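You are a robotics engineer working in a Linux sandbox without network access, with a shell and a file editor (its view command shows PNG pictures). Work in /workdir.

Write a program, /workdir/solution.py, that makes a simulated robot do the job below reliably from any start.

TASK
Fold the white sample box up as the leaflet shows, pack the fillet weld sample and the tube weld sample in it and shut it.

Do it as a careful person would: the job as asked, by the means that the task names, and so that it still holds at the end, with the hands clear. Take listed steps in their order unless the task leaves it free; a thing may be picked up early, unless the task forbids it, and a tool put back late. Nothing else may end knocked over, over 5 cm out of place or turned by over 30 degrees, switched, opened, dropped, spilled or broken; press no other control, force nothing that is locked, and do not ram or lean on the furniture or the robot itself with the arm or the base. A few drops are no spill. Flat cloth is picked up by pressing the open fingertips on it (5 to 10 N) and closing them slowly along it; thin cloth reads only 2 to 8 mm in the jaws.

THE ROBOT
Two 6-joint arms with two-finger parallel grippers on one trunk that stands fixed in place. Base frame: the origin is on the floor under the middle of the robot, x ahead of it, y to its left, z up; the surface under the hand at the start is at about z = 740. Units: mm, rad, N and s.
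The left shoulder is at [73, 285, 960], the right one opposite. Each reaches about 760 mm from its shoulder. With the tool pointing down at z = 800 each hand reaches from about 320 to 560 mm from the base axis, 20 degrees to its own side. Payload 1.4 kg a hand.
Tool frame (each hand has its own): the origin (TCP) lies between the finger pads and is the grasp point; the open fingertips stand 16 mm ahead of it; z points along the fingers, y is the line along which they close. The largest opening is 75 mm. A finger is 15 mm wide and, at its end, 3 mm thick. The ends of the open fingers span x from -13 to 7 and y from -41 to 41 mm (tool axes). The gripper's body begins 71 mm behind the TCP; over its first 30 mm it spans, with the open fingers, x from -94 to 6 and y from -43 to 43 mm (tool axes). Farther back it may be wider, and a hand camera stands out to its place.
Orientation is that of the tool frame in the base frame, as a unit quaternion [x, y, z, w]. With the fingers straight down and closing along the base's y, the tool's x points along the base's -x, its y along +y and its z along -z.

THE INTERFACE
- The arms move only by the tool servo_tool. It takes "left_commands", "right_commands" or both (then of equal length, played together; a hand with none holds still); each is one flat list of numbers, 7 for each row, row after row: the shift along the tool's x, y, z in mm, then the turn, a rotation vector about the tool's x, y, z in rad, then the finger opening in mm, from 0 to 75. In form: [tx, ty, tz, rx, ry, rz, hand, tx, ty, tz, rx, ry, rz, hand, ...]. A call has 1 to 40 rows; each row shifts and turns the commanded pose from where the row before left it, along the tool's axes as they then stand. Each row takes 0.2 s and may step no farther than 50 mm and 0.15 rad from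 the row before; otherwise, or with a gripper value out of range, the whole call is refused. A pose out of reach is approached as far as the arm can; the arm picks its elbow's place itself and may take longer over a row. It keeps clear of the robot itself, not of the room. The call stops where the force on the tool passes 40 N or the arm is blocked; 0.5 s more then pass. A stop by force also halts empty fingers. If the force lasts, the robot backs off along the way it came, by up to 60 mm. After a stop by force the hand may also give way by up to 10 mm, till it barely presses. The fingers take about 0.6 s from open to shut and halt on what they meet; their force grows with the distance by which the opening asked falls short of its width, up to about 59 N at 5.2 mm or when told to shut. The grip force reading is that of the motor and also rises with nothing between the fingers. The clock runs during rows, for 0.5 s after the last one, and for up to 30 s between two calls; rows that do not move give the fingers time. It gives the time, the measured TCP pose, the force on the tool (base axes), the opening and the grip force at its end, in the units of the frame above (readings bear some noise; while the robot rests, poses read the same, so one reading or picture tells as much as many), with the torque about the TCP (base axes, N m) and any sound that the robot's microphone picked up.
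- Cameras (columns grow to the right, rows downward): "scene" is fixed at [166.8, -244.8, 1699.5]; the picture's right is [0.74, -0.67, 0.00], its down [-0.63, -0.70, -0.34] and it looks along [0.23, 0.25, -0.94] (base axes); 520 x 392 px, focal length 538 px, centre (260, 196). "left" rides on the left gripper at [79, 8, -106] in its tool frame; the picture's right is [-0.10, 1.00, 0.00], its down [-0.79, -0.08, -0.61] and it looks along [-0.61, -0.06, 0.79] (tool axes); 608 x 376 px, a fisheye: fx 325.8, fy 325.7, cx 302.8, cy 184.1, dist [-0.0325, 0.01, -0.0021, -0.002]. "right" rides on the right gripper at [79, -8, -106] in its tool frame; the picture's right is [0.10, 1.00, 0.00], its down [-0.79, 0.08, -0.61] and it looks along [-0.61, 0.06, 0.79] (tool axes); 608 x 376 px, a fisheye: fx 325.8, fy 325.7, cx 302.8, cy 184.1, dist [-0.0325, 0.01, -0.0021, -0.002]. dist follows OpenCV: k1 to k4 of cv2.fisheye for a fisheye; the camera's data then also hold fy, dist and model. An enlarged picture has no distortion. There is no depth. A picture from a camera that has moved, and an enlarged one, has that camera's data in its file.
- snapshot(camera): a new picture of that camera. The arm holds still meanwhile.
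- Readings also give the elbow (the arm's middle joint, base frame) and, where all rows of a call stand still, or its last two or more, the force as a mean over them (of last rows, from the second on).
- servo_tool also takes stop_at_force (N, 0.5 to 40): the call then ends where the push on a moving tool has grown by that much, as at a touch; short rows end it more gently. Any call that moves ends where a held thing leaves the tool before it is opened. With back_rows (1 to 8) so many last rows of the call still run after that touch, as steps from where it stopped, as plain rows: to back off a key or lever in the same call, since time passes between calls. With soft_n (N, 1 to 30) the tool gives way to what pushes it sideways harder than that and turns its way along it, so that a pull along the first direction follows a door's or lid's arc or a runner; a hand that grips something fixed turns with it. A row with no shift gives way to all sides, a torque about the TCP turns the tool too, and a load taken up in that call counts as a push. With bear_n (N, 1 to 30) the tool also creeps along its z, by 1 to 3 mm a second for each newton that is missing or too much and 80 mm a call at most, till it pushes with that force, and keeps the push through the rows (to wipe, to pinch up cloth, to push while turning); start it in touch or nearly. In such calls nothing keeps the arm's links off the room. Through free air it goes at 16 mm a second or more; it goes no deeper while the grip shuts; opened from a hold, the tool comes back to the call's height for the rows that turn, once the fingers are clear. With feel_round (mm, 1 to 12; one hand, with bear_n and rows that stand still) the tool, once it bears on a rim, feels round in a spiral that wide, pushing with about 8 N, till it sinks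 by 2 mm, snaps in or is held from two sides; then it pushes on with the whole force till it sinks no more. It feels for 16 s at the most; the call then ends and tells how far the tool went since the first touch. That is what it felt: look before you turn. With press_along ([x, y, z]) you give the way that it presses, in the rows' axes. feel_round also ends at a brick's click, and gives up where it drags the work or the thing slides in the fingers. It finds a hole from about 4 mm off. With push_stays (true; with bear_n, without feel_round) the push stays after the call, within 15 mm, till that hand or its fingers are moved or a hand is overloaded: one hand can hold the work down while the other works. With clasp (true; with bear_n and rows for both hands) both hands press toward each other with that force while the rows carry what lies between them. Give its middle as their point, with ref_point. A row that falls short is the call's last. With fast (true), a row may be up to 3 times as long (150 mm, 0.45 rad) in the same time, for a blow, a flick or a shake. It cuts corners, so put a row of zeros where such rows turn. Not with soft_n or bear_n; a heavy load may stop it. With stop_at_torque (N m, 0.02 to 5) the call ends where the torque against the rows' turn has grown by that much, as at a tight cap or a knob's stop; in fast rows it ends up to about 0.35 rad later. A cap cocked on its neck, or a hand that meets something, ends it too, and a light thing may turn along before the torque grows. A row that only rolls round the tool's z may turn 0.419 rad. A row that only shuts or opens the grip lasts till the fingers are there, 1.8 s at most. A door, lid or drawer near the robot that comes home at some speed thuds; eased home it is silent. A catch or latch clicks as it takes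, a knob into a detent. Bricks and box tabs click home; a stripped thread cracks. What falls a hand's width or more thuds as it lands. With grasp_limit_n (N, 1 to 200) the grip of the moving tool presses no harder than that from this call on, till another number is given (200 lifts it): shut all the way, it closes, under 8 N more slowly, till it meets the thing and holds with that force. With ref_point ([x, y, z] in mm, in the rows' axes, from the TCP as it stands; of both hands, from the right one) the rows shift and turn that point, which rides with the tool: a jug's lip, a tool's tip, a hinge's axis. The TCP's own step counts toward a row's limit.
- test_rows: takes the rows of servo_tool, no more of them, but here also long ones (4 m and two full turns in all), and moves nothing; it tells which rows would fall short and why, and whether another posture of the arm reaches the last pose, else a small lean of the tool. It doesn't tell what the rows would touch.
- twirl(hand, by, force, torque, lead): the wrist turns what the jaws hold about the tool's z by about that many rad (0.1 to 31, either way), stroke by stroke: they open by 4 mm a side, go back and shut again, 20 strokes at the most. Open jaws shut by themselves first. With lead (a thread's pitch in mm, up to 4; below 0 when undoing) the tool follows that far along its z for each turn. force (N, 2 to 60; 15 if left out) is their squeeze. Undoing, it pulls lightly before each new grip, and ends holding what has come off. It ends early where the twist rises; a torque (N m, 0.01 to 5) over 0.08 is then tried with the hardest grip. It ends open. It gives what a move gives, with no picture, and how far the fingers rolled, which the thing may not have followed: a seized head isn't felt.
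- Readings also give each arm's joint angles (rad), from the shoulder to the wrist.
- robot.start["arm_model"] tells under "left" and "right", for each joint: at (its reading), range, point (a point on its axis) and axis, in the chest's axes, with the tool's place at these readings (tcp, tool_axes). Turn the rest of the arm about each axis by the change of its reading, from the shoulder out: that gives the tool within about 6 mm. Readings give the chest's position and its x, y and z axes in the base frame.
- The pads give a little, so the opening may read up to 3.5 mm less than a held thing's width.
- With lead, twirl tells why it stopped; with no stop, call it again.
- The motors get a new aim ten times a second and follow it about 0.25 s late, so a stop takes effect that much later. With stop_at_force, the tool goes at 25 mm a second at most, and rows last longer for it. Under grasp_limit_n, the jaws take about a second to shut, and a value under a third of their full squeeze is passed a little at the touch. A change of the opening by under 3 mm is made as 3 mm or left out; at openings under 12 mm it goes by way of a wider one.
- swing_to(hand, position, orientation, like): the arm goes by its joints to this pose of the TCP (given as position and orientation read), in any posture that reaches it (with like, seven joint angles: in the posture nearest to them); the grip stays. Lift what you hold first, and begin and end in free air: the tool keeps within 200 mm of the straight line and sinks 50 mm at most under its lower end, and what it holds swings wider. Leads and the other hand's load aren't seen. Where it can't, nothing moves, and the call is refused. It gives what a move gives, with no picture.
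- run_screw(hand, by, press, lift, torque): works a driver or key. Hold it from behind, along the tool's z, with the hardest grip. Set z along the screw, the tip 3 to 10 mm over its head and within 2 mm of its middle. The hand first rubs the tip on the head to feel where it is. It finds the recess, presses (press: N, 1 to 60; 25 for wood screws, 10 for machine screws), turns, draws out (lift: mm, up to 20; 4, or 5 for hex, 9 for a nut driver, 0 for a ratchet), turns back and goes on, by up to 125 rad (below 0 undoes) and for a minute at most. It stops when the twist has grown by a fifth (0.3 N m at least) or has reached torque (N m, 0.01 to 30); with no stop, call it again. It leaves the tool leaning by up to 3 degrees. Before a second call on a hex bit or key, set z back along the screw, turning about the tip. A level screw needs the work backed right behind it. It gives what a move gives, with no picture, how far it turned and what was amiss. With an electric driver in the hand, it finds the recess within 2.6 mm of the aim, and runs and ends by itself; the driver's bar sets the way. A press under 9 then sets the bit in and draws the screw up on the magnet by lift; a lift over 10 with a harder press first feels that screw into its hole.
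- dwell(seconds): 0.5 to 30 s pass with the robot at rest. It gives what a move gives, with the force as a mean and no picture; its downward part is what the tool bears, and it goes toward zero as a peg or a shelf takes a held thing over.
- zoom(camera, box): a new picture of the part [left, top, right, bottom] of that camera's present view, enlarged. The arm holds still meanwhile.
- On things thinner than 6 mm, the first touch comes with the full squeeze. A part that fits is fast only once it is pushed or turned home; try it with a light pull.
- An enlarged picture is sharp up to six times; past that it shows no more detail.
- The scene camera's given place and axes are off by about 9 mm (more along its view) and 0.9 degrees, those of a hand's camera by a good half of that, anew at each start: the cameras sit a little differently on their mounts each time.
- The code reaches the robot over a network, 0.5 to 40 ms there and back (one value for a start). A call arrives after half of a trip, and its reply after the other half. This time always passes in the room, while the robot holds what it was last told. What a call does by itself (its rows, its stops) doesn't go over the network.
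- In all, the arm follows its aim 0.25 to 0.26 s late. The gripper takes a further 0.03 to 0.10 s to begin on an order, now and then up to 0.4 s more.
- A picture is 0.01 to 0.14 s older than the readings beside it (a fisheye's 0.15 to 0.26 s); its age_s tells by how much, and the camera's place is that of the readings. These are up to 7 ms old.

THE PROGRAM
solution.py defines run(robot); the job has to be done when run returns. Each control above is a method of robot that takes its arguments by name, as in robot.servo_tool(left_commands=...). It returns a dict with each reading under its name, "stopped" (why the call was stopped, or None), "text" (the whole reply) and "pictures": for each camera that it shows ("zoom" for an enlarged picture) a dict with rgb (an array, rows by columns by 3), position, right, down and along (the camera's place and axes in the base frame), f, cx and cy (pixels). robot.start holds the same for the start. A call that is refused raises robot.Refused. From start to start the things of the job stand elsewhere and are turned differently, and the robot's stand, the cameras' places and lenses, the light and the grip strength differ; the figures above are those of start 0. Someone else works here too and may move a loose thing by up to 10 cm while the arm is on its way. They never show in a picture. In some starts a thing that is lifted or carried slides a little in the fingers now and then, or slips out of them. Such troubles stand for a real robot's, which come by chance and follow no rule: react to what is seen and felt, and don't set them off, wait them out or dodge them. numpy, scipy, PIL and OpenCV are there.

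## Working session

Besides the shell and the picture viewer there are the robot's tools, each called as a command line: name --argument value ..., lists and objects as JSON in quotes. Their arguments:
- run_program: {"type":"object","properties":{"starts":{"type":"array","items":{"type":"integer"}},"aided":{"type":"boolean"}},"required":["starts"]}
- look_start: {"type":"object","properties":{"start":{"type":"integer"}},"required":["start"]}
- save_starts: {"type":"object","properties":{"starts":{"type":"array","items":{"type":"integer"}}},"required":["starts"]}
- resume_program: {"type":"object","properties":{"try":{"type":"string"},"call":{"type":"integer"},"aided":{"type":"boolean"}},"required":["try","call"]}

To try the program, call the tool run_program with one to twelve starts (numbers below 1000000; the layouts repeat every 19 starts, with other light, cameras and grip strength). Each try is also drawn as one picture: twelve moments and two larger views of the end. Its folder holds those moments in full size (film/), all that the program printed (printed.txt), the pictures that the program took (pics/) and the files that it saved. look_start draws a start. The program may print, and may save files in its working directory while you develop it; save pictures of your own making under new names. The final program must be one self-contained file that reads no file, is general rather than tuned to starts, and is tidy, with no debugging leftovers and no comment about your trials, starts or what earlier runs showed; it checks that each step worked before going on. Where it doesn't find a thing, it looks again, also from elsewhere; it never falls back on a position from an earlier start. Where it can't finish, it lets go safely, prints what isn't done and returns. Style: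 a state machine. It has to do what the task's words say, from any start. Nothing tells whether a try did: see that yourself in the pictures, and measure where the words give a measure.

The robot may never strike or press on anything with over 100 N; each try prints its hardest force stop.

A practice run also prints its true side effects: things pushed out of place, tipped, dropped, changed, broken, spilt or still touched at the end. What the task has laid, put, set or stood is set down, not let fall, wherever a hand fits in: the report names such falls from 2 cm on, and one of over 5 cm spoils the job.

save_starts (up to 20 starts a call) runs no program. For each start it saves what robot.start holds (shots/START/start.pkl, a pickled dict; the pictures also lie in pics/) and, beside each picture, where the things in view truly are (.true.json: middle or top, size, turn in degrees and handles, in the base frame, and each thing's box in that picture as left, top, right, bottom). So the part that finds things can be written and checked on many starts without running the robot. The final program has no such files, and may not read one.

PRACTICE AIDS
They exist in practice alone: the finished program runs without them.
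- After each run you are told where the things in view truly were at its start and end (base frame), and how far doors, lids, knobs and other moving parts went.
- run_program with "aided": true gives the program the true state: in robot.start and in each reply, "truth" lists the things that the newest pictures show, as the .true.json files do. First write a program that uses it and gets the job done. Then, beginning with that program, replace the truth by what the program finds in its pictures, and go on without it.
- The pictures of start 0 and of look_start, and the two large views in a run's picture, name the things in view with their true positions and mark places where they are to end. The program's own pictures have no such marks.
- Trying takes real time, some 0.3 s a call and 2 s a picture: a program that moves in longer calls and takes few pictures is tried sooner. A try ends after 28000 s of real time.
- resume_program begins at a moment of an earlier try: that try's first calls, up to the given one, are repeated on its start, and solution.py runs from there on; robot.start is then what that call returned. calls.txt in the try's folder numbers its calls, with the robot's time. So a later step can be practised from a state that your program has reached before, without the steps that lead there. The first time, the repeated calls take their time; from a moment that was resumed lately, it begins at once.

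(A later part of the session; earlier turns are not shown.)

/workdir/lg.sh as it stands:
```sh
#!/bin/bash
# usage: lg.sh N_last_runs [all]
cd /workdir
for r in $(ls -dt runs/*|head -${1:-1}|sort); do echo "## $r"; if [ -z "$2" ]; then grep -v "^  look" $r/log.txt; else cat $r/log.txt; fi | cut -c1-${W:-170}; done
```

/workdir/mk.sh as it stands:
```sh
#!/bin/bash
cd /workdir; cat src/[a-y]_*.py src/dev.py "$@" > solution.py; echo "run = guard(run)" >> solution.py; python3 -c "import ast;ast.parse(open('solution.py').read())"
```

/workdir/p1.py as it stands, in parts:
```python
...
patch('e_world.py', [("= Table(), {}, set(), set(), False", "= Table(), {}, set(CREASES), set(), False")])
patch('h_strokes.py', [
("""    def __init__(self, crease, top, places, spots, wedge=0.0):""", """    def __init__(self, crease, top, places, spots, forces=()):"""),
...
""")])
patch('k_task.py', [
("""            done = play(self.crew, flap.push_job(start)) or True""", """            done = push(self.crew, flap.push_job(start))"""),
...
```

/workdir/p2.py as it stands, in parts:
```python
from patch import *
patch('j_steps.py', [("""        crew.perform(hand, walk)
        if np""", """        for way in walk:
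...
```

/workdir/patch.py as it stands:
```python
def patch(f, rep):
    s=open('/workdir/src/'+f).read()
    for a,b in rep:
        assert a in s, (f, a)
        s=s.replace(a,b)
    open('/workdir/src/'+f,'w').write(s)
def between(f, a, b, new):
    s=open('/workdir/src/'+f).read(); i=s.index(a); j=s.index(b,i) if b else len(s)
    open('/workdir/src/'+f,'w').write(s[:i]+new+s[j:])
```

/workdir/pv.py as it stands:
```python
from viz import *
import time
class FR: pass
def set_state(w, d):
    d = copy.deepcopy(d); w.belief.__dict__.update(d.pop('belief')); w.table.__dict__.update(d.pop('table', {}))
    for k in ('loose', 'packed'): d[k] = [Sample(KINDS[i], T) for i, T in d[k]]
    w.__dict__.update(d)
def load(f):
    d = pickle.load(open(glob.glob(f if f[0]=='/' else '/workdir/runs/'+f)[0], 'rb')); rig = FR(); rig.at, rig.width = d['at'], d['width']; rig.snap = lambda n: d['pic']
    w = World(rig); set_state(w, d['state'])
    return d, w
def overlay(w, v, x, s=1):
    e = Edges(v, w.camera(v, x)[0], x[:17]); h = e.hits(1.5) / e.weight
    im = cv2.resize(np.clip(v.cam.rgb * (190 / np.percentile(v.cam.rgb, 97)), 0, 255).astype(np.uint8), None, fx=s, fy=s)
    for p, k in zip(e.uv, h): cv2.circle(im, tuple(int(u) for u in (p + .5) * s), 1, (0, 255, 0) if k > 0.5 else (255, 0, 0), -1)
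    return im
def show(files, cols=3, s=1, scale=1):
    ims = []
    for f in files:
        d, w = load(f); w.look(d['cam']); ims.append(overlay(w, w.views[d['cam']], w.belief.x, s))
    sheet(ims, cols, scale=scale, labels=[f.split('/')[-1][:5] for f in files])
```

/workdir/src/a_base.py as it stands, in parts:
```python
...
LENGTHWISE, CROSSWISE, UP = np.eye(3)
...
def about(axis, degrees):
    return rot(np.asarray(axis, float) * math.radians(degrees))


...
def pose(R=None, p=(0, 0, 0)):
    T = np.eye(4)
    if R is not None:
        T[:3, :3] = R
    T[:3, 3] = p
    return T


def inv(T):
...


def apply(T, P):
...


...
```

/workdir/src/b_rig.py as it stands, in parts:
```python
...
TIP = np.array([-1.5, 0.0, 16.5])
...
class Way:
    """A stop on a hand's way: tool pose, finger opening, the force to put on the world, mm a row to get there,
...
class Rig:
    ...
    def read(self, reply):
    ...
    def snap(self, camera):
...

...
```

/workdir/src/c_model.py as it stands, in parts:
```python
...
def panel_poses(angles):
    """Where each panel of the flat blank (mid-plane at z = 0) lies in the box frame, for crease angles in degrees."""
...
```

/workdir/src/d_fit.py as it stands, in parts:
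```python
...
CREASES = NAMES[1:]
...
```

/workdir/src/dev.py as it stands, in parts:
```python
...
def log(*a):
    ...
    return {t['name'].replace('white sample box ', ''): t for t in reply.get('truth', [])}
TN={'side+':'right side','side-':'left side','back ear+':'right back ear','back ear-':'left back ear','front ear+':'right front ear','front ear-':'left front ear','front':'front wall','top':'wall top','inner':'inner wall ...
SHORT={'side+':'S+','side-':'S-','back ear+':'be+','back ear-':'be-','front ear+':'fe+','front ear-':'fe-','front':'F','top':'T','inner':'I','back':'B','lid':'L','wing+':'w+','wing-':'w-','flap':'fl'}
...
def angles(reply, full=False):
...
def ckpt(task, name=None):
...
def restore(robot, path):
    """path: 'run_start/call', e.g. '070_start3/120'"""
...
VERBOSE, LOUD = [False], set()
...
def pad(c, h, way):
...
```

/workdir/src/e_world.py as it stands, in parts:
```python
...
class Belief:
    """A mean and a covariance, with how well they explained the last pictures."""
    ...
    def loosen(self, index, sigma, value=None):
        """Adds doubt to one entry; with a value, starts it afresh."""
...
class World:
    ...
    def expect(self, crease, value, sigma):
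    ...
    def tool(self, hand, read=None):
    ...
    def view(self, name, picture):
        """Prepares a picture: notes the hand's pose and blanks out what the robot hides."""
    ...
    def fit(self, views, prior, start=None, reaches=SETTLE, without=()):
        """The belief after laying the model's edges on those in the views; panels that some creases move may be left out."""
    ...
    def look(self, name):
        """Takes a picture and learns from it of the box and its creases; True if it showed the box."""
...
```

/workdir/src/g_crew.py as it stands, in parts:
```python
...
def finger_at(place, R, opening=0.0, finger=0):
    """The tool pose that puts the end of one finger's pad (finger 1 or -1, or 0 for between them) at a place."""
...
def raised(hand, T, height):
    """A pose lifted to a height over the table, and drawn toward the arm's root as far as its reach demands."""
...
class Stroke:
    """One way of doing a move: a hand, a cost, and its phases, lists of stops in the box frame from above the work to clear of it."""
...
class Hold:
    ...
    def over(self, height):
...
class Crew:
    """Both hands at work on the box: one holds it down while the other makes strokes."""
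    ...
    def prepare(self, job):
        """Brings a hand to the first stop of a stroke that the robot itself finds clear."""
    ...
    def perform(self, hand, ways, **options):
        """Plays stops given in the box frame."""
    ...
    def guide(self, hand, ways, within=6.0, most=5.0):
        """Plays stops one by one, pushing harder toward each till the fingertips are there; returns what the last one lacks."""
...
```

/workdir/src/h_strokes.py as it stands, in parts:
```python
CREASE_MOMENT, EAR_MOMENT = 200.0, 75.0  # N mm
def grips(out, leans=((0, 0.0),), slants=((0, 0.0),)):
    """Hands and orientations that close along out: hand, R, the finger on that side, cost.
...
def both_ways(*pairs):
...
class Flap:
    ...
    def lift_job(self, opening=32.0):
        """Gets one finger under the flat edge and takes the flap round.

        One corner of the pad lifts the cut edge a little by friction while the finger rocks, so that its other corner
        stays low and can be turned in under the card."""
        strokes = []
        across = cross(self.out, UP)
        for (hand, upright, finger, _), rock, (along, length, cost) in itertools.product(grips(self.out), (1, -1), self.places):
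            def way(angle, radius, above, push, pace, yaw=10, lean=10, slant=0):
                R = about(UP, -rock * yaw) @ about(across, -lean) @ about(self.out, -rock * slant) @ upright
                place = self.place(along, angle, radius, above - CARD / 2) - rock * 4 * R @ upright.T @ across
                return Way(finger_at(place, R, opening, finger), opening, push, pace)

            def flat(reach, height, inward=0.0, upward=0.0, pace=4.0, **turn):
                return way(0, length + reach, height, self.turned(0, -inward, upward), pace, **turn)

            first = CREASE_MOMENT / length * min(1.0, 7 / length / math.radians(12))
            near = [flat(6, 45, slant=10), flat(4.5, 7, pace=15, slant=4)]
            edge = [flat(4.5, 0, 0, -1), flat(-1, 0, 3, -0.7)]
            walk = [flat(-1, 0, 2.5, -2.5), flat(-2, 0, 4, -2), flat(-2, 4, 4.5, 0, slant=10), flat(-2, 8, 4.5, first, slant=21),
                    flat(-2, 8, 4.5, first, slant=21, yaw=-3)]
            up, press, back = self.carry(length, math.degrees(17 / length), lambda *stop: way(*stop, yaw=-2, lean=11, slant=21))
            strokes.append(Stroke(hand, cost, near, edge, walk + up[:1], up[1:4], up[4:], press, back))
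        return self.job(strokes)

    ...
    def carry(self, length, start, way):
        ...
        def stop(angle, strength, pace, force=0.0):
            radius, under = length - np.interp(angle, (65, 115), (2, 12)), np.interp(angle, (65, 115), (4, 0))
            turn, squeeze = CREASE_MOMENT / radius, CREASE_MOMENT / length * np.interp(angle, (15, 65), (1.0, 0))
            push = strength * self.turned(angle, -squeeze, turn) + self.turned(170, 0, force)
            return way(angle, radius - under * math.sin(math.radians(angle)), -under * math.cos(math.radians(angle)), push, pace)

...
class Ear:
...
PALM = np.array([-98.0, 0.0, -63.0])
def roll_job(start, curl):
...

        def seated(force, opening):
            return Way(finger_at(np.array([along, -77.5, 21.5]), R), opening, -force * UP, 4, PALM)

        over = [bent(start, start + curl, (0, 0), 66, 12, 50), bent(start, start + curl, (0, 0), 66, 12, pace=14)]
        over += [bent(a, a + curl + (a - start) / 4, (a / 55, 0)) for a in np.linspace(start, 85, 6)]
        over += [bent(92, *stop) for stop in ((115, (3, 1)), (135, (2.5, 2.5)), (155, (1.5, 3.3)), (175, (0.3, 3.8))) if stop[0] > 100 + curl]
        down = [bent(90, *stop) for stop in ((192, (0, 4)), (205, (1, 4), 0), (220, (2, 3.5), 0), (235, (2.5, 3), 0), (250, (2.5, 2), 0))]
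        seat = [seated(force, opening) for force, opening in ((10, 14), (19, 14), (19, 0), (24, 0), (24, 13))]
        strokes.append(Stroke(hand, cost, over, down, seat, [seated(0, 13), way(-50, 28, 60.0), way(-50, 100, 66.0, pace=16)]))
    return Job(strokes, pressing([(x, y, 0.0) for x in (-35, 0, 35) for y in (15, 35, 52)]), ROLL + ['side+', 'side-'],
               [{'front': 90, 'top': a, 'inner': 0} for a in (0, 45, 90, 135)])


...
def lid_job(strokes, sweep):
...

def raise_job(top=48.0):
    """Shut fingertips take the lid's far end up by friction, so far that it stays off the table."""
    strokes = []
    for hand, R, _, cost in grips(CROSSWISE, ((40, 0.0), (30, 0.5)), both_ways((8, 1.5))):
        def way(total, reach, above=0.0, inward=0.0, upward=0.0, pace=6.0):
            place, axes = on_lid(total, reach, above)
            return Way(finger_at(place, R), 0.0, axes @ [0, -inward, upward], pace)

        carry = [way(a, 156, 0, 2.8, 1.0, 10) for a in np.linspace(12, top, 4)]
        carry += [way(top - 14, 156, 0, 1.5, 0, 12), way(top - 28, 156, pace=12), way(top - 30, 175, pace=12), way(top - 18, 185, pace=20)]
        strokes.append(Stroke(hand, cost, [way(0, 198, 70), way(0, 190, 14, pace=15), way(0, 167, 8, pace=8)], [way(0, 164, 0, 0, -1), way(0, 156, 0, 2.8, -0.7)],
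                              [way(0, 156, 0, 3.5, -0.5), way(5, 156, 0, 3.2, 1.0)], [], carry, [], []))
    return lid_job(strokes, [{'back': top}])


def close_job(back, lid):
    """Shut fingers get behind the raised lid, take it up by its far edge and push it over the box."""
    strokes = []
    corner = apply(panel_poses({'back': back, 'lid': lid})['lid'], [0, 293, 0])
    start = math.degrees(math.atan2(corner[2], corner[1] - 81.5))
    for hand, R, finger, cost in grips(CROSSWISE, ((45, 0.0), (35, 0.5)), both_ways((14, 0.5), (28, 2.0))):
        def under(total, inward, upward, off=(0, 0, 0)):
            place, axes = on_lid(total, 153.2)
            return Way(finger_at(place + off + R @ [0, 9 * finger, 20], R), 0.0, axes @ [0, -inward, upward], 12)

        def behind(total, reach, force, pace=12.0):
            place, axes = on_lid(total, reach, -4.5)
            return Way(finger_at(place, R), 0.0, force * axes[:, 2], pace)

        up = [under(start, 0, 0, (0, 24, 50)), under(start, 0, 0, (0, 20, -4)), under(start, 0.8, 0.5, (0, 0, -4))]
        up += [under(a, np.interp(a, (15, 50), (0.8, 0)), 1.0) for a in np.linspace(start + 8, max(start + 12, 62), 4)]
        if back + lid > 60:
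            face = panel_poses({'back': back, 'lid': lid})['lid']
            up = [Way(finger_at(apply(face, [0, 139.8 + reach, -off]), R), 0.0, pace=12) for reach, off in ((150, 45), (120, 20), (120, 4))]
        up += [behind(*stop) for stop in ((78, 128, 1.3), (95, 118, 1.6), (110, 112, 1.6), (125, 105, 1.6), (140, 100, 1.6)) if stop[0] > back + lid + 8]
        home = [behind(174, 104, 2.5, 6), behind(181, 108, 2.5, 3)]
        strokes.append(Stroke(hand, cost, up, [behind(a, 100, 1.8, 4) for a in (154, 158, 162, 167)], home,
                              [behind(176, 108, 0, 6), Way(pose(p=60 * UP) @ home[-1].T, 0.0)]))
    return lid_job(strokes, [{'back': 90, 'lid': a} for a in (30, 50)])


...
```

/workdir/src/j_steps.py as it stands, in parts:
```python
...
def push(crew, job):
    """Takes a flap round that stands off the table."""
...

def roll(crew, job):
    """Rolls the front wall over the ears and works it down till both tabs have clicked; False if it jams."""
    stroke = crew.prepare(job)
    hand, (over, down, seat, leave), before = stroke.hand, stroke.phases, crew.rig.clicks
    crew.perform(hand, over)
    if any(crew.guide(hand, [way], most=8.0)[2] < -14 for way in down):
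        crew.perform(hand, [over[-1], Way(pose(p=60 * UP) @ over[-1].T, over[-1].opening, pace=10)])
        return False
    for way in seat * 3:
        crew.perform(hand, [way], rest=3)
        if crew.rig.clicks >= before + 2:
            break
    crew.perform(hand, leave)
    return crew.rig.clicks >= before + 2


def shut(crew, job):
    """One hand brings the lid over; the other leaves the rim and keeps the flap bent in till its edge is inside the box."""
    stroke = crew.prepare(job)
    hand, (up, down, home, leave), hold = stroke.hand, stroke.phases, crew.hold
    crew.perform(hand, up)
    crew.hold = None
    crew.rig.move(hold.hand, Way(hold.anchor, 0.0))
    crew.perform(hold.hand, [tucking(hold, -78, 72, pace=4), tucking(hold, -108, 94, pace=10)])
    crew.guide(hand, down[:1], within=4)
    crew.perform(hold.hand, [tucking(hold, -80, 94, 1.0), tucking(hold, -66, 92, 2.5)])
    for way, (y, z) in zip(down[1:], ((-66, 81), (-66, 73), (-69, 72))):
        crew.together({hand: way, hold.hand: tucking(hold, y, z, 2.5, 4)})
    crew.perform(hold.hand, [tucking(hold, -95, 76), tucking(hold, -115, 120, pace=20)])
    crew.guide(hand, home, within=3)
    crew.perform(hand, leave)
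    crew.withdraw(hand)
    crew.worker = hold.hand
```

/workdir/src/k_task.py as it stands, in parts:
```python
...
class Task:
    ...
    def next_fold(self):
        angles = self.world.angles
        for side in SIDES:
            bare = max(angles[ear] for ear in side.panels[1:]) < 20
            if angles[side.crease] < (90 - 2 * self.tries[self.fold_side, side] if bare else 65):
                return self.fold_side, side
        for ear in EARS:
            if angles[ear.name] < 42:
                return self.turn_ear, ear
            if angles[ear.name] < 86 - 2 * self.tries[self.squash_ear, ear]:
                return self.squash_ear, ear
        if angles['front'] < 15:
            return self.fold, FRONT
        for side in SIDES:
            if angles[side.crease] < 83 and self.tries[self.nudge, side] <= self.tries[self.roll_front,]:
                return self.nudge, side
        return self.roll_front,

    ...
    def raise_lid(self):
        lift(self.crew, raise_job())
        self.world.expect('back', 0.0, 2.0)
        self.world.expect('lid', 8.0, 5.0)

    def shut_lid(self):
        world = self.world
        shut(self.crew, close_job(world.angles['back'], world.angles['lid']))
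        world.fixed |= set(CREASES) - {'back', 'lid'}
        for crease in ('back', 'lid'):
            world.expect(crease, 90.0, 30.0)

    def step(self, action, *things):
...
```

View /workdir/tmp/a.png

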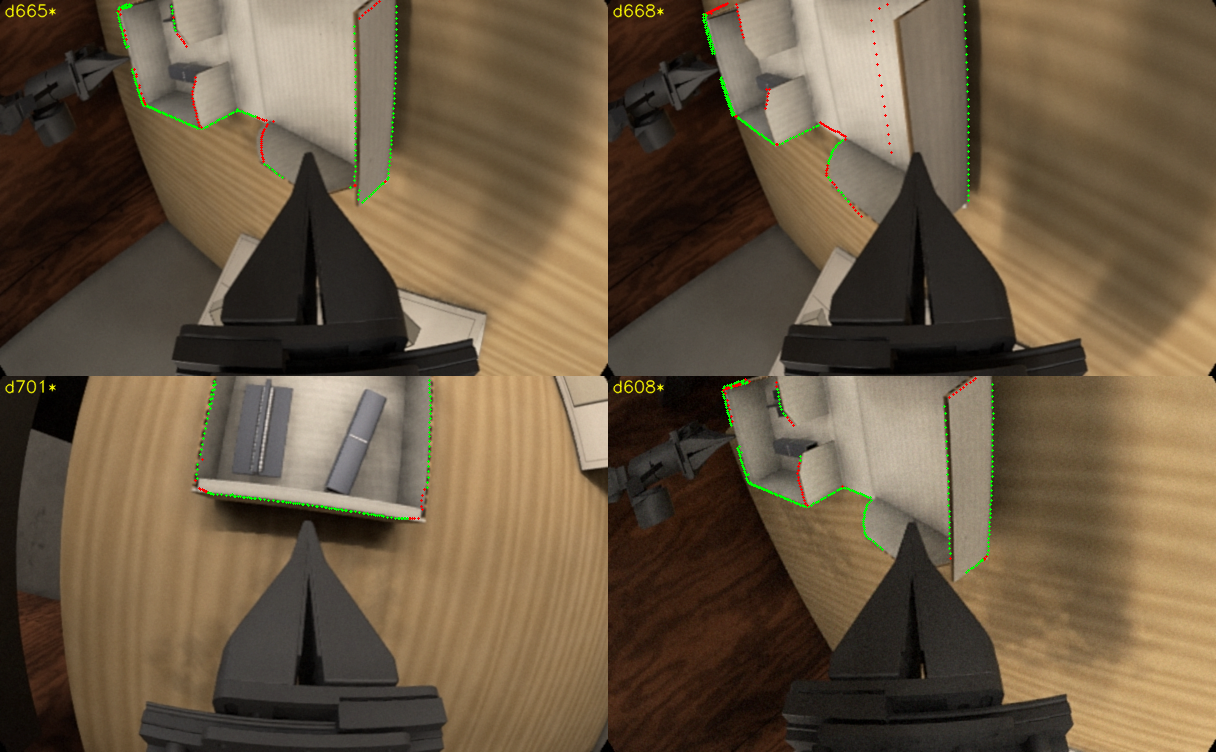

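```bash
cd /workdir; cat > p3.py <<'EOF'
from patch import *
patch('h_strokes.py', [
("""            first = CREASE_MOMENT / length * min(1.0, 7 / length / math.radians(12))
""", """            first, firm = CREASE_MOMENT / length * min(1.0, 7 / length / math.radians(12)), max(4.5, 1.65 * CREASE_MOMENT / length)
"""),
("""            walk = [flat(-1, 0, 2.5, -2.5), flat(-2, 0, 4, -2), flat(-2, 4, 4.5, 0, slant=10), flat(-2, 8, 4.5, first, slant=21),
                    flat(-2, 8, 4.5, first, slant=21, yaw=-3)]
""", """            walk = [flat(-1, 0, 2.5, -2.5), flat(-2, 0, firm, -2), flat(-2, 3, firm, 0, slant=10), flat(-2, 6, firm, first, slant=21),
                    flat(-2, 6, firm, first, slant=21, yaw=-3)]
"""),
("""            turn, squeeze = CREASE_MOMENT / radius, CREASE_MOMENT / length * np.interp(angle, (15, 65), (1.0, 0))
""", """            turn, squeeze = CREASE_MOMENT / radius, np.interp(angle, (15, 65), (max(3.2, 1.3 * CREASE_MOMENT / length), 0))
"""),
("""        def seated(force, opening):
            return Way(finger_at(np.array([along, -77.5, 21.5]), R), opening, -force * UP, 4, PALM)
""", """        def seated(force, opening):
            return Way(finger_at(np.array([along, -77.5, 21.5]), R), opening, -force * UP, 4, PALM)

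        def pinched(opening, lean):
            return Way(finger_at(np.array([along, -75.0, 26.0]), about(LENGTHWISE, lean) @ R), opening, pace=4)
"""),
("""        strokes.append(Stroke(hand, cost, over, down, seat, [seated(0, 13), way(-50, 28, 60.0), way(-50, 100, 66.0, pace=16)]))
""", """        rock = [pinched(20, -2), pinched(0, -2), pinched(0, 13)]
        strokes.append(Stroke(hand, cost, over, down, rock, seat, [seated(0, 13), way(-50, 28, 60.0), way(-50, 100, 66.0, pace=16)]))
"""),
])
between('h_strokes.py', "def raise_job(", "def close_job", '''def raise_job(top=34.0):
    """Shut fingertips take the lid's far end up by friction, so far that it stays off the table."""
    strokes = []
    for hand, R, _, cost in grips(CROSSWISE, ((40, 0.0), (30, 0.5)), both_ways((8, 1.5))):
        def way(angle, reach, above=0.0, inward=0.0, upward=0.0, pace=6.0):
            T = panel_poses({'lid': angle})['lid']
            return Way(finger_at(apply(T, [0, 139.8 + reach, above]), R), 0.0, T[:3, :3] @ [0, -inward, upward], pace)

        near = [way(0, 198, 70), way(0, 190, 14, pace=15), way(0, 167, 8, pace=8)]
        edge = [way(0, 164, 0, 0, -1), way(0, 156, 0, 2.8, -0.7)]
        walk = [way(0, 156, 0, 4.2, -0.5), way(2, 156, 0, 4.2, 0.5), way(5, 156, 0, 4.2, 1.0)]
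        back = [way(top - 12, 156, 0, 2.0, 0, 10), way(top - 22, 156, pace=10), way(top - 22, 175, pace=12), way(top - 8, 185, pace=20)]
        strokes.append(Stroke(hand, cost, near, edge, walk, [way(a, 156, 0, 4.0, 1.3) for a in np.linspace(11, top, 4)], [], [], back))
    return lid_job(strokes, [{'lid': top}])


''')
between('j_steps.py', "def roll(", "def shut(", '''def roll(crew, job):
    """Rolls the front wall over the ears and works it down till both tabs have clicked; False if it jams."""
    stroke = crew.prepare(job)
    hand, (over, down, rock, seat, leave), rig = stroke.hand, stroke.phases, crew.rig
    clicks = rig.clicks + 2
    crew.perform(hand, over)
    if any(crew.guide(hand, [way], most=8.0)[2] < -14 for way in down):
        crew.perform(hand, [over[-1], Way(pose(p=60 * UP) @ over[-1].T, over[-1].opening, pace=10)])
        return False
    for _ in range(3):
        crew.perform(hand, rock[:2], rest=3)
        if rig.width[hand] > 12.5:  # The tabs stand on the floor: the inner finger has to lift them along.
            crew.perform(hand, rock[2:], rest=3)
            crew.perform(hand, [Way(way.T, rig.width[hand] + 4, pace=4) for way in rock[:0:-1]])
        for way in seat if rig.width[hand] < 19 else ():
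            if rig.clicks < clicks:
                crew.perform(hand, [way], rest=3)
        if rig.clicks >= clicks:
            break
    crew.perform(hand, leave)
    return rig.clicks >= clicks


''')
patch('k_task.py', [("(90 - 2 * self.tries[self.fold_side, side] if bare else 65)", "(88 - 2 * self.tries[self.fold_side, side] if bare else 65)"),
("""        self.world.expect('back', 0.0, 2.0)
        self.world.expect('lid', 8.0, 5.0)
""", """        self.world.expect('lid', 8.0, 30.0)
""")])
EOF
python3 p3.py; cat > exp21.py <<'EOF'


def run(robot):
    task, c, w, rig = restore(robot, '073_start2/337')
    LOUD.add('roll_front')
    task.step(task.roll_front); task.step(task.inspect); ckpt(task)
    log(task.locked)
EOF
./mk.sh exp21.py; python3 - <<'EOF'
from pv import *
for f in ('073_start12/d665*','073_start7/d608*'):
    d, w = load(f); w.expect('back',0,0.3); w.expect('lid',8,30); w.look(d['cam']); print(w.angles['lid'], w.angles['back'], w.unclear, w.belief.share, {k:v['now'] for k,v in d['truth'].items() if k in('lid','back wall')})
EOF
```

```text
11.546476739982378 0.040349631644358515 [] 0.729149426661162 {'lid': -0.5}
13.169798492588423 0.05683458862099969 [] 0.7276192608470704 {'lid': 5.0}
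```

resume_program --try "runs/073_start2" --call 337 --aided true

```text
start 2: the program ran to its end; ended at 656 s after 47 calls; force stops 0; side effects: sample box is still touched; picture: runs/075_start2/film.png
truly, at the start (base frame, mm): white sample box middle [417.0, 39.0, 741.0], turned 0.0 degrees; fillet weld sample middle [645.0, -259.0, 749.0], turned -50.0 degrees; white sample box inside top [417.0, 41.0, 743.0], turned 0.0 degrees; tube weld sample middle [253.0, -176.0, 751.0], turned 91.0 degrees; white sample box inner wall middle [416.0, -136.0, 741.0], turned to -0.0 degrees (shut 90.0, open 0.0); large ball finial middle [396.0, 520.0, 766.0], turned -90.0 degrees; white sample box wall top middle [416.0, -104.0, 741.0], turned to -0.0 degrees (shut 90.0, open 0.0); white sample box left front ear middle [311.0, -68.0, 741.0], turned to -0.0 degrees (shut 90.0, open 0.0); white sample box front wall middle [416.0, -71.0, 741.0], turned to -0.0 degrees (shut 90.0, open 0.0); white sample box lid flap middle [418.0, 356.0, 741.0], turned to 0.0 degrees (shut 90.0, open 0.0); white sample box left lid wing middle [323.0, 259.0, 741.0], turned to 0.0 degrees (shut 90.0, open 0.0); large ball finial middle [396.0, 590.0, 766.0], turned -90.0 degrees; small ball finial middle [466.0, 520.0, 760.0], turned -90.0 degrees; white sample box lid middle [418.0, 256.0, 741.0], turned to 0.0 degrees (shut 90.0, open 0.0); white sample box right front ear middle [522.0, -69.0, 741.0], turned to -0.0 degrees (shut 90.0, open 0.0); small ball finial middle [466.0, 590.0, 760.0], turned -90.0 degrees
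truly, at the end (base frame, mm): white sample box middle [425.0, 100.0, 741.0], turned -18.0 degrees; fillet weld sample middle [645.0, -259.0, 749.0], turned -50.0 degrees; white sample box inside top [425.0, 102.0, 743.0], turned -18.0 degrees; tube weld sample middle [253.0, -176.0, 751.0], turned 91.0 degrees; white sample box left back ear middle [404.0, 189.0, 770.0], turned to 90.1 degrees (shut 90.0, open 0.0); white sample box left side middle [352.0, 124.0, 771.0], turned to 90.4 degrees (shut 90.0, open 0.0); white sample box back wall middle [458.0, 206.0, 741.0], turned to 0.0 degrees (shut 90.0, open 0.0); white sample box right back ear middle [493.0, 160.0, 770.0], turned to 90.3 degrees (shut 90.0, open 0.0); white sample box right front ear middle [446.0, 11.0, 770.0], turned to 89.6 degrees (shut 90.0, open 0.0); white sample box left front ear middle [356.0, 40.0, 770.0], turned to 89.6 degrees (shut 90.0, open 0.0); white sample box right side middle [497.0, 77.0, 771.0], turned to 90.0 degrees (shut 90.0, open 0.0); white sample box inner wall middle [402.0, 29.0, 771.0], turned to 93.3 degrees (shut 90.0, open 0.0); white sample box wall top middle [401.0, 26.0, 800.0], turned to 86.0 degrees (shut 90.0, open 0.0); white sample box front wall middle [400.0, 22.0, 771.0], turned to 89.5 degrees (shut 90.0, open 0.0); white sample box lid middle [490.0, 306.0, 742.0], turned to -0.0 degrees (shut 90.0, open 0.0); white sample box left lid wing middle [401.0, 338.0, 742.0], turned to 0.0 degrees (shut 90.0, open 0.0)
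truly, parts that move: white sample box inner wall turns from 90 (shut) to 0 (open) degrees: -0 at the start, -0 to 110.9 on the way, 93.3 at the end; white sample box wall top turns from 90 (shut) to 0 (open) degrees: -0 at the start, -0.3 to 97.4 on the way, 86 at the end; white sample box left front ear turns from 90 (shut) to 0 (open) degrees: -0 at the start, -47 to 133.2 on the way, 89.6 at the end; white sample box front wall turns from 90 (shut) to 0 (open) degrees: -0 at the start, -0.7 to 90.5 on the way, 89.5 at the end; white sample box lid flap turns from 90 (shut) to 0 (open) degrees: 0 at the start, 0 to 0 on the way, 0 at the end; white sample box left lid wing turns from 90 (shut) to 0 (open) degrees: 0 at the start, 0 to 0 on the way, 0 at the end; white sample box lid turns from 90 (shut) to 0 (open) degrees: 0 at the start, 0 to 0.2 on the way, -0 at the end; white sample box right front ear turns from 90 (shut) to 0 (open) degrees: -0 at the start, -41.5 to 135.1 on the way, 89.6 at the end
```

```bash
cd /workdir; ./lg.sh 1 | sed 's/  */ /g' | tail -24
```

```text
 !! call 360 servo_tool stopped in row 3 (right hand): the held thing left the tool; the commanded pose is now the measured one :: stopped in row 3 (right hand): the he
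 . r tip [-48.7 -67.3 40. ] w 29 miss [ 1 -2 -7] felt [ 0 3 -4] | I=38
 . r tip [-48.2 -67.9 37.8] w 28 miss [ 0 -1 -5] felt [ 0 3 -6] | I=41
 !! call 363 servo_tool stopped in row 3 (right hand): the held thing left the tool; the commanded pose is now the measured one :: stopped in row 3 (right hand): the he
 . r tip [-48.5 -70.9 37.3] w 21 miss [ 0 -2 -6] felt [ 0 3 -3] | F=89 I=57
 . r tip [-48.5 -71.4 36.7] w 20 miss [ 0 -2 -6] felt [ 0 3 -6] | 
 . r tip [-47.9 -72.1 30.8] w 20 miss [ 0 -1 0] felt [ 0 2 -6] | I=62
 . r tip [-49.1 -72.5 31.4] w 18 miss [ 1 -2 -5] felt [ 0 0 -3] | T=95 I=66
 . r tip [-47.8 -75.8 33.3] w 16 miss [ 0 0 -8] felt [1 2 1] | T=69 I=99 box=424,101,741,-17,0
 . r tip [-49.9 -73.4 29.9] w 20 miss [ 2 -1 -4] felt [ 0 0 -2] | T=81 I=81
 . r tip [-49.4 -74.2 29.7] w 16 miss [ 1 -1 -4] felt [ 0 0 -2] | I=86
 . r tip [-47.1 -76. 31.8] w 16 miss [-1 0 -6] felt [1 2 2] | T=57 I=111 box=424,100,741,-18,0
 . r tip [-50.1 -74.7 27.7] w 18 miss [ 2 0 -2] felt [ 0 1 -2] | T=78 I=88
 . r tip [-50.9 -76.2 25.1] w 16 miss [ 3 -1 -4] felt [-1 0 -4] | I=90
 . r tip [-52.5 -77.5 23.1] w 16 miss [ 4 0 -1] felt [-3 0 -6] | 
 . r tip [-52.4 -77.6 23.2] w 15 miss [ 4 0 -2] felt [-3 0 -6] | I=92
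 . r tip [-53.5 -78.7 21.7] w 15 miss [5 1 0] felt [-4 -1 -7] | 
 . r tip [-53.3 -78.8 21.7] w 15 miss [5 1 0] felt [-4 -1 -7] | T=77 I=93
 . r tip [-47.3 -77.2 22.9] w 11 miss [0 2 3] felt [1 1 3] | T=70 I=107 box=425,100,741,-18,0
 !! call 379 servo_tool None :: heard: click, click
 . r tip [-48.1 -78.1 22.1] w 14 miss [ 0 0 -1] felt [-2 0 -2] | T=86 I=94
 . r tip [-48.8 -82. 88.1] w 66 miss [ 1 -1 7] felt [1 0 2] | 
 = | est S+=90 S-=90 be+=91 be-=90 fe+=90 fe-=90 F=90 T=88 I=92
True
```

```bash
cd /workdir; cat > p4.py <<'EOF'
from patch import *
patch('h_strokes.py', [
("""        def pinched(opening, lean):
            return Way(finger_at(np.array([along, -75.0, 26.0]), about(LENGTHWISE, lean) @ R), opening, pace=4)
""", """        def pinched(opening, lean, force=0.0):
            return Way(finger_at(np.array([along, -75.0, 22.0]), about(LENGTHWISE, lean) @ R), opening, -force * UP, 4)
"""),
("rock = [pinched(20, -2), pinched(0, -2), pinched(0, 13)]", "rock = [pinched(22, -2, 3), pinched(0, -2), pinched(0, 13)]"),
])
between('j_steps.py', "    for _ in range(3):\n        crew.perform(hand, rock[:2]", "        if rig.clicks >= clicks:", '''    for turn in range(6):
        crew.perform(hand, rock[:2], rest=3)
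        if rig.width[hand] > 12.5 and turn % 3 < 2:  # The tabs stand on the floor: the inner finger has to lift them along.
            crew.perform(hand, rock[2:], rest=5)
            crew.perform(hand, [Way(way.T, rig.width[hand] + 4, pace=4) for way in rock[:0:-1]])
        else:
            for way in seat:
                if rig.clicks < clicks:
                    crew.perform(hand, [way], rest=3)
''')
EOF
python3 p4.py; python3 - <<'EOF'
from pv import *
for f in ('073_start12/d665*','073_start12/d668*','073_start12/d674*','073_start7/d608*', '073_start12/d654*'):
    d, w = load(f); w.expect('back',0,0.3); w.expect('lid',8,30)
    if '668' in f or '674' in f:
        d0, w0 = load('073_start12/d665*'); w.belief = w0.belief;  w.expect('back',0,0.3); w.expect('lid',8,30)
    v = w.view(d['cam'], d['pic']); print(f, {k:round(v_['now']) for k,v_ in d['truth'].items() if k in('lid','back wall','lid flap','right lid wing','left lid wing')}, {k: round(a) for k,a in w.angles.items() if k in ('flap','wing+','wing-')})
    for L in (0, 4, 8, 12, 16):
        prior = Belief(w.belief.x, w.belief.P); prior.loosen(3+CREASES.index('lid'), 4.0, L)
        b = w.fit([v], prior); k = 3+CREASES.index('lid')
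        print('   start', L, '-> L %.1f sig %.2f share %.2f/%d score %.1f' % (b.x[k], b.P[k,k]**.5, b.share, b.seen.sum(), b.score), (b.x[:2]-w.belief.x[:2]).round(1))
EOF
```

```text
073_start12/d665* {'lid flap': 74, 'lid': 0, 'right lid wing': 90, 'left lid wing': 91} {'wing+': 91, 'wing-': 90, 'flap': 74}
   start 0 -> L 4.0 sig 1.05 share 0.47/185 score 11.4 [-0.5 -2.3]
   start 4 -> L 4.4 sig 1.01 share 0.47/186 score 12.8 [-0.6 -1.2]
   start 8 -> L 4.7 sig 1.03 share 0.47/185 score 12.4 [-1.1 -0.5]
   start 12 -> L 11.5 sig 0.52 share 0.73/198 score 63.7 [ 1.8 -5.7]
   start 16 -> L 11.6 sig 0.52 share 0.73/198 score 62.9 [ 1.7 -5.6]
073_start12/d668* {'lid flap': 77, 'lid': -2, 'right lid wing': 90, 'left lid wing': 91} {'wing+': 91, 'wing-': 90, 'flap': 74}
   start 0 -> L 6.0 sig 0.50 share 0.83/174 score 72.7 [-1.   1.5]
   start 4 -> L 6.1 sig 0.50 share 0.82/174 score 73.4 [-1.   1.6]
   start 8 -> L 6.2 sig 0.50 share 0.82/174 score 73.4 [-1.1  1.6]
   start 12 -> L 6.2 sig 0.50 share 0.82/174 score 71.9 [-1.1  1.7]
   start 16 -> L 16.2 sig 0.56 share 0.45/172 score 7.9 [ 0.7 -0. ]
073_start12/d674* {'back wall': 5, 'lid flap': 74, 'left lid wing': 91} {'wing+': 91, 'wing-': 90, 'flap': 74}
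   start 0 -> L 0.0 sig 4.00 share 0.96/102 score 56.6 [-1.4  1.2]
   start 4 -> L 4.0 sig 4.00 share 0.96/102 score 56.6 [-1.4  1.2]
   start 8 -> L 8.0 sig 4.00 share 0.96/102 score 56.6 [-1.4  1.2]
   start 12 -> L 12.0 sig 4.00 share 0.96/102 score 56.6 [-1.4  1.2]
   start 16 -> L 16.0 sig 4.00 share 0.96/102 score 56.6 [-1.4  1.2]
073_start7/d608* {'lid flap': 74, 'lid': 5, 'right lid wing': 91, 'left lid wing': 90} {'wing+': 91, 'wing-': 90, 'flap': 75}
   start 0 -> L 3.0 sig 0.86 share 0.49/202 score 16.6 [ 0.7 -3.3]
   start 4 -> L 3.4 sig 0.87 share 0.49/197 score 17.1 [ 0.6 -2.3]
   start 8 -> L 4.1 sig 0.89 share 0.48/199 score 15.9 [-0. -0.]
   start 12 -> L 13.1 sig 0.51 share 0.73/197 score 64.4 [ 1.4 -2.7]
   start 16 -> L 13.2 sig 0.51 share 0.72/198 score 63.1 [ 1.4 -2.6]
073_start12/d654* {'lid flap': 74, 'lid': 0, 'right lid wing': 90, 'left lid wing': 91} {'wing+': 91, 'wing-': 90, 'flap': 74}
   start 0 -> L 0.2 sig 0.56 share 0.82/196 score 81.5 [0.5 1.2]
   start 4 -> L 0.3 sig 0.56 share 0.81/197 score 79.8 [0.5 1.2]
   start 8 -> L 12.4 sig 0.77 share 0.46/212 score 12.0 [0.1 0.3]
   start 12 -> L 12.7 sig 0.75 share 0.47/211 score 13.7 [0.  0.9]
   start 16 -> L 13.0 sig 0.73 share 0.47/211 score 13.7 [0.  1.5]
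```

```bash
cd /workdir; python3 - <<'EOF'
from patch import *
patch('k_task.py', [("""        self.world.expect('lid', 8.0, 30.0)
""", """        for crease in ('back', 'lid'):
            self.world.expect(crease, 5.0, 30.0)
""")])
s=open('src/dev.py').read()
s+='''
def stepwise(c, cam='scene'):
    """play every stop on its own and log it"""
    perform = Crew.perform
    def one(self, h, ways, **k):
        if not VERBOSE[0]: return perform(self, h, ways, **k)
        for way in ways:
            VERBOSE[0] = False; perform(self, h, [way], **k); VERBOSE[0] = True
            log('   .', h[0], apply(inv(self.world.box) @ self.world.tool(h), TIP).round().astype(int), 'off', pad(self, h, way), 'push', way.push.round(), angles(self.rig.reply))
    Crew.perform = one
    prepare = Crew.prepare
    def pr(self, job):
        s = prepare(self, job); self.rig.snap(cam); log('   sees', angles(self.rig.reply, True)); return s
    Crew.prepare = pr
'''
open('src/dev.py','w').write(s)
EOF
cat > exp21.py <<'EOF'


def run(robot):
    task, c, w, rig = restore(robot, '073_start12/643')
    LOUD.add('all'); stepwise(c)
    task.step(task.raise_lid); LOUD.clear(); task.step(task.inspect); LOUD.add('all')
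    task.step(task.shut_lid); LOUD.clear(); task.step(task.inspect); ckpt(task)
EOF
./mk.sh exp21.py; python3 - <<'EOF'
from pv import *
for f in ('073_start12/d665*','073_start7/d608*'):
    d, w = load(f); w.expect('back',5,30); w.expect('lid',5,30); w.look(d['cam']); print(w.angles['back'], w.angles['lid'], w.unclear, w.belief.share)
EOF
```

```text
2.5145014990053247 8.63559787726468 [] 0.748999504485684
6.4598938290902685 5.779576036842133 [] 0.8360709964101758
```

resume_program --try "runs/073_start12" --call 643 --aided true

```text
start 12: the program ran to its end; ended at 1144 s after 25 calls; force stops 0; side effects: sample box front is still touched; sample box roll is still touched; sample box lid is still touched; sample box flap is still touched; picture: runs/076_start12/film.png
truly, at the start (base frame, mm): white sample box middle [295.0, 54.0, 741.0], turned 19.0 degrees; fillet weld sample middle [500.0, -217.0, 749.0], turned 67.0 degrees; white sample box inside top [294.0, 56.0, 743.0], turned 19.0 degrees; tube weld sample middle [545.0, -108.0, 751.0], turned -10.0 degrees; white sample box back wall middle [259.0, 159.0, 741.0], turned to -0.0 degrees (shut 90.0, open 0.0); white sample box right side middle [395.0, 89.0, 741.0], turned to -0.0 degrees (shut 90.0, open 0.0); white sample box right back ear middle [359.0, 191.0, 741.0], turned to 0.0 degrees (shut 90.0, open 0.0); white sample box inner wall middle [353.0, -111.0, 741.0], turned to -0.0 degrees (shut 90.0, open 0.0); white sample box wall top middle [342.0, -81.0, 741.0], turned to -0.0 degrees (shut 90.0, open 0.0); white sample box front wall middle [331.0, -50.0, 741.0], turned to -0.0 degrees (shut 90.0, open 0.0); white sample box left side middle [195.0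, 20.0, 741.0], turned to -0.0 degrees (shut 90.0, open 0.0); white sample box left back ear middle [160.0, 121.0, 741.0], turned to 0.0 degrees (shut 90.0, open 0.0); white sample box left front ear middle [231.0, -82.0, 741.0], turned to -0.0 degrees (shut 90.0, open 0.0); white sample box right front ear middle [430.0, -12.0, 741.0], turned to -0.0 degrees (shut 90.0, open 0.0); white sample box lid middle [224.0, 259.0, 741.0], turned to -0.0 degrees (shut 90.0, open 0.0); white sample box right lid wing middle [312.0, 293.0, 741.0], turned to 0.0 degrees (shut 90.0, open 0.0)
truly, at the end (base frame, mm): white sample box middle [407.0, -101.0, 741.0], turned 1.0 degrees; fillet weld sample middle [367.0, -93.0, 752.0], turned 91.0 degrees; white sample box inside top [407.0, -99.0, 743.0], turned 1.0 degrees; tube weld sample middle [443.0, -100.0, 754.0], turned 91.0 degrees; white sample box wall top middle [409.0, -178.0, 800.0], turned to 88.4 degrees (shut 90.0, open 0.0); white sample box lid flap middle [403.0, 166.0, 851.0], turned to 73.6 degrees (shut 90.0, open 0.0); white sample box front wall middle [409.0, -182.0, 771.0], turned to 90.4 degrees (shut 90.0, open 0.0); white sample box inner wall middle [409.0, -175.0, 771.0], turned to 90.8 degrees (shut 90.0, open 0.0); white sample box left front ear middle [361.0, -180.0, 771.0], turned to 90.0 degrees (shut 90.0, open 0.0); white sample box lid middle [404.0, 105.0, 790.0], turned to 18.1 degrees (shut 90.0, open 0.0); white sample box left lid wing middle [332.0, 95.0, 811.0], turned to 90.6 degrees (shut 90.0, open 0.0); white sample box right lid wing middle [476.0, 98.0, 811.0], turned to 90.2 degrees (shut 90.0, open 0.0); white sample box left side middle [331.0, -102.0, 771.0], turned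 to 89.7 degrees (shut 90.0, open 0.0); white sample box right side middle [484.0, -100.0, 771.0], turned to 90.3 degrees (shut 90.0, open 0.0); white sample box left back ear middle [359.0, -24.0, 771.0], turned to 91.8 degrees (shut 90.0, open 0.0); white sample box right back ear middle [453.0, -22.0, 770.0], turned to 90.4 degrees (shut 90.0, open 0.0)
truly, parts that move: white sample box back wall turns from 90 (shut) to 0 (open) degrees: -0 at the start, -0 to -0 on the way, -0 at the end; white sample box right side turns from 90 (shut) to 0 (open) degrees: -0 at the start, -0 to 91.3 on the way, 90.3 at the end; white sample box right back ear turns from 90 (shut) to 0 (open) degrees: 0 at the start, 0 to 90.5 on the way, 90.4 at the end; white sample box inner wall turns from 90 (shut) to 0 (open) degrees: -0 at the start, -0 to 90.8 on the way, 90.8 at the end; white sample box wall top turns from 90 (shut) to 0 (open) degrees: -0 at the start, -0 to 88.5 on the way, 88.4 at the end; white sample box front wall turns from 90 (shut) to 0 (open) degrees: -0 at the start, -0 to 90.4 on the way, 90.4 at the end; white sample box left side turns from 90 (shut) to 0 (open) degrees: -0 at the start, -0 to 89.8 on the way, 89.7 at the end; white sample box left back ear turns from 90 (shut) to 0 (open) degrees: 0 at the start, 0 to 91.8 on the way, 91.8 at the end
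```

```bash
cd /workdir; ./lg.sh 1 all | sed 's/  */ /g'
```

```text
## runs/076_start12
STATE 643 t0 cpu0 raise_lid
 look 649 r 0.96/99 err [-14 -6 -1] 
 look 654 l 0.81/202 err [-14 -5 -1] 
 job 655 l z[ 0 -6 -8] x[-10 0 0] hold [ 0 -78] z[ 0 5 -8] 
 sees S+=90 S-=90 be+=90 be-=92 fe-=90 F=90 T=88 I=91 w+=90 w-=91 fl=74 box=407,-101,741,1,0
 . l [ 2 338 71] off [2 0 0] push [0. 0. 0.] 
 . l [ 1 329 16] off [ 1 -1 1] push [0. 0. 0.] 
 . l [ 1 306 10] off [1 0 0] push [0. 0. 0.] 
 . l [ -1 304 2] off [-1 1 1] push [ 0. 0. -1.] 
 . l [ -2 295 3] off [-2 -7 2] push [ 0. -3. -1.] 
 . l [ -2 294 3] off [-2 -2 2] push [ 0. -4. -0.] 
 . l [ -2 293 8] off [-2 -2 1] push [ 0. -4. 0.] L=1
 . l [ -2 293 16] off [-2 -2 1] push [ 0. -4. 1.] L=2
 . l [ -1 291 33] off [-1 -2 2] push [ 0. -4. 1.] L=5
 . l [ 0 286 52] off [ 0 -1 1] push [ 0. -4. -1.] L=10
 . l [ 0 281 70] off [0 1 0] push [ 0. -4. -2.] L=13
 . l [ 0 271 86] off [ 0 2 -2] push [ 0. -4. -2.] L=18
ct); LOUD.add('all')
 ~~~~~~~~~^^^^^^^^^^^^^^^^
 File "solution.py", line 2552, in _step
 try: action(*things)
 ~~~~~~^^^^^^^^^
 File "solution.py", line 2387, in raise_lid
 lift(self.crew, raise_job())
 ~~~~^^^^^^^^^^^^^^^^^^^^^^^^
 File "solution.py", line 2184, in lift
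 take_round(crew, hand, *others)
 ~~~~~~~~~~^^^^^^^^^^^^^^^^^^^^^
 File "solution.py", line 2568, in take_round
 log(' under:', a, '| rise', l, b, '| top', pad(crew, hand, up[-1]), 'presses %d' % (crew.rig.robot.n - n) * bool(press), angles(crew.rig.reply)); crew.perform(hand,
 ~~^^^^
IndexError: list index out of range
```

```bash
cd /workdir; python3 - <<'EOF'
from patch import *
patch('dev.py', [("'| top', pad(crew, hand, up[-1]),", "'| top', pad(crew, hand, up[-1]) if up else '',")])
EOF
./mk.sh exp21.py
```

```text
(no output)
```

resume_program --try "runs/073_start12" --call 643 --aided true

```text
start 12: the program ran to its end; ended at 1151 s after 31 calls; force stops 0; side effects: sample box front is still touched; sample box roll is still touched; picture: runs/077_start12/film.png
truly, at the start (base frame, mm): white sample box middle [295.0, 54.0, 741.0], turned 19.0 degrees; fillet weld sample middle [500.0, -217.0, 749.0], turned 67.0 degrees; white sample box inside top [294.0, 56.0, 743.0], turned 19.0 degrees; tube weld sample middle [545.0, -108.0, 751.0], turned -10.0 degrees; white sample box back wall middle [259.0, 159.0, 741.0], turned to -0.0 degrees (shut 90.0, open 0.0); white sample box right side middle [395.0, 89.0, 741.0], turned to -0.0 degrees (shut 90.0, open 0.0); white sample box right back ear middle [359.0, 191.0, 741.0], turned to 0.0 degrees (shut 90.0, open 0.0); white sample box inner wall middle [353.0, -111.0, 741.0], turned to -0.0 degrees (shut 90.0, open 0.0); white sample box wall top middle [342.0, -81.0, 741.0], turned to -0.0 degrees (shut 90.0, open 0.0); white sample box front wall middle [331.0, -50.0, 741.0], turned to -0.0 degrees (shut 90.0, open 0.0); white sample box left side middle [195.0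, 20.0, 741.0], turned to -0.0 degrees (shut 90.0, open 0.0); white sample box left back ear middle [160.0, 121.0, 741.0], turned to 0.0 degrees (shut 90.0, open 0.0); white sample box left front ear middle [231.0, -82.0, 741.0], turned to -0.0 degrees (shut 90.0, open 0.0); white sample box right front ear middle [430.0, -12.0, 741.0], turned to -0.0 degrees (shut 90.0, open 0.0); white sample box lid middle [224.0, 259.0, 741.0], turned to -0.0 degrees (shut 90.0, open 0.0); white sample box right lid wing middle [312.0, 293.0, 741.0], turned to 0.0 degrees (shut 90.0, open 0.0)
truly, at the end (base frame, mm): white sample box middle [407.0, -101.0, 741.0], turned 1.0 degrees; fillet weld sample middle [367.0, -93.0, 752.0], turned 91.0 degrees; white sample box inside top [407.0, -99.0, 743.0], turned 1.0 degrees; tube weld sample middle [443.0, -100.0, 754.0], turned 91.0 degrees; white sample box wall top middle [409.0, -179.0, 800.0], turned to 88.4 degrees (shut 90.0, open 0.0); white sample box front wall middle [409.0, -182.0, 771.0], turned to 90.4 degrees (shut 90.0, open 0.0); white sample box inner wall middle [409.0, -175.0, 771.0], turned to 90.9 degrees (shut 90.0, open 0.0); white sample box lid flap middle [402.0, 197.0, 774.0], turned to 73.6 degrees (shut 90.0, open 0.0); white sample box left front ear middle [362.0, -180.0, 771.0], turned to 90.0 degrees (shut 90.0, open 0.0); white sample box right side middle [484.0, -100.0, 771.0], turned to 90.3 degrees (shut 90.0, open 0.0); white sample box left side middle [331.0, -102.0, 771.0], turned to 89.7 degrees (shut 90.0, open 0.0); white sample box lid middle [404.0, 115.0, 746.0], turned to 3.4 degrees (shut 90.0, open 0.0); white sample box right lid wing middle [476.0, 118.0, 769.0], turned to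 90.2 degrees (shut 90.0, open 0.0); white sample box left lid wing middle [332.0, 116.0, 769.0], turned to 90.6 degrees (shut 90.0, open 0.0); white sample box left back ear middle [359.0, -24.0, 771.0], turned to 91.8 degrees (shut 90.0, open 0.0); white sample box right back ear middle [453.0, -22.0, 770.0], turned to 90.4 degrees (shut 90.0, open 0.0)
truly, parts that move: white sample box back wall turns from 90 (shut) to 0 (open) degrees: -0 at the start, -0 to -0 on the way, -0 at the end; white sample box right side turns from 90 (shut) to 0 (open) degrees: -0 at the start, -0 to 90.3 on the way, 90.3 at the end; white sample box right back ear turns from 90 (shut) to 0 (open) degrees: 0 at the start, 0 to 90.5 on the way, 90.4 at the end; white sample box inner wall turns from 90 (shut) to 0 (open) degrees: -0 at the start, -0 to 90.9 on the way, 90.9 at the end; white sample box wall top turns from 90 (shut) to 0 (open) degrees: -0 at the start, -0 to 88.5 on the way, 88.4 at the end; white sample box front wall turns from 90 (shut) to 0 (open) degrees: -0 at the start, -0 to 90.4 on the way, 90.4 at the end; white sample box left side turns from 90 (shut) to 0 (open) degrees: -0 at the start, -0 to 89.8 on the way, 89.7 at the end; white sample box left back ear turns from 90 (shut) to 0 (open) degrees: 0 at the start, 0 to 91.8 on the way, 91.8 at the end
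```

```bash
cd /workdir; ./lg.sh 1 all | sed 's/  */ /g' | tail -n +16
```

```text
 . l [ -2 287 51] off [-2 0 0] push [ 0. -4. -1.] L=9
 . l [ 0 279 70] off [0 0 0] push [ 0. -4. -1.] L=13
 . l [ 0 271 87] off [ 0 2 -1] push [ 0. -4. -2.] L=18
 under: | rise [ 0 2 -1] | top 
 . l [ 0 284 59] off [ 0 -1 0] push [ 0. -2. -1.] L=12
 . l [ 1 292 33] off [ 1 0 -1] push [0. 0. 0.] L=8
 . l [ 3 310 37] off [3 0 0] push [0. 0. 0.] L=3
 . l [ 2 305 83] off [2 0 1] push [0. 0. 0.] 
 look 674 l 0.82/212 err [-14 -8 -1] 
 = | est S+=91 S-=89 be+=91 be-=92 fe+=90 fe-=90 F=89 T=88 I=92 L=3 w+=91 w-=90 fl=74
STATE 674 t1150 cpu3 shut_lid
 TROUBLE 674 no room to work on the back
'lid']))
 ~~~~^^^^^^^^^^^^^^^^^^^^^^^^^^^^^^^^^^^^^^^^^^^^^^^^^^^^^^^^^^^^^^^^^
 File "solution.py", line 2217, in shut
 stroke = crew.prepare(job)
 File "solution.py", line 2581, in pr
 s = prepare(self, job); self.rig.snap(cam); log(' sees', angles(self.rig.reply, True)); return s
 File "solution.py", line 2544, in _pr
 s = _prepare(self, job); log(' job', self.rig.robot.n, tell(self, s), 'margin %d' % job.margin * (job.margin > 0)); VERBOSE[0] = v
 File "solution.py", line 1703, in prepare
 stroke = self.arrange(job)
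 File "solution.py", line 1692, in arrange
 raise Trouble(f'no room to work on the {job.worked[0]}')
<run_path>.Trouble: no room to work on the back
```

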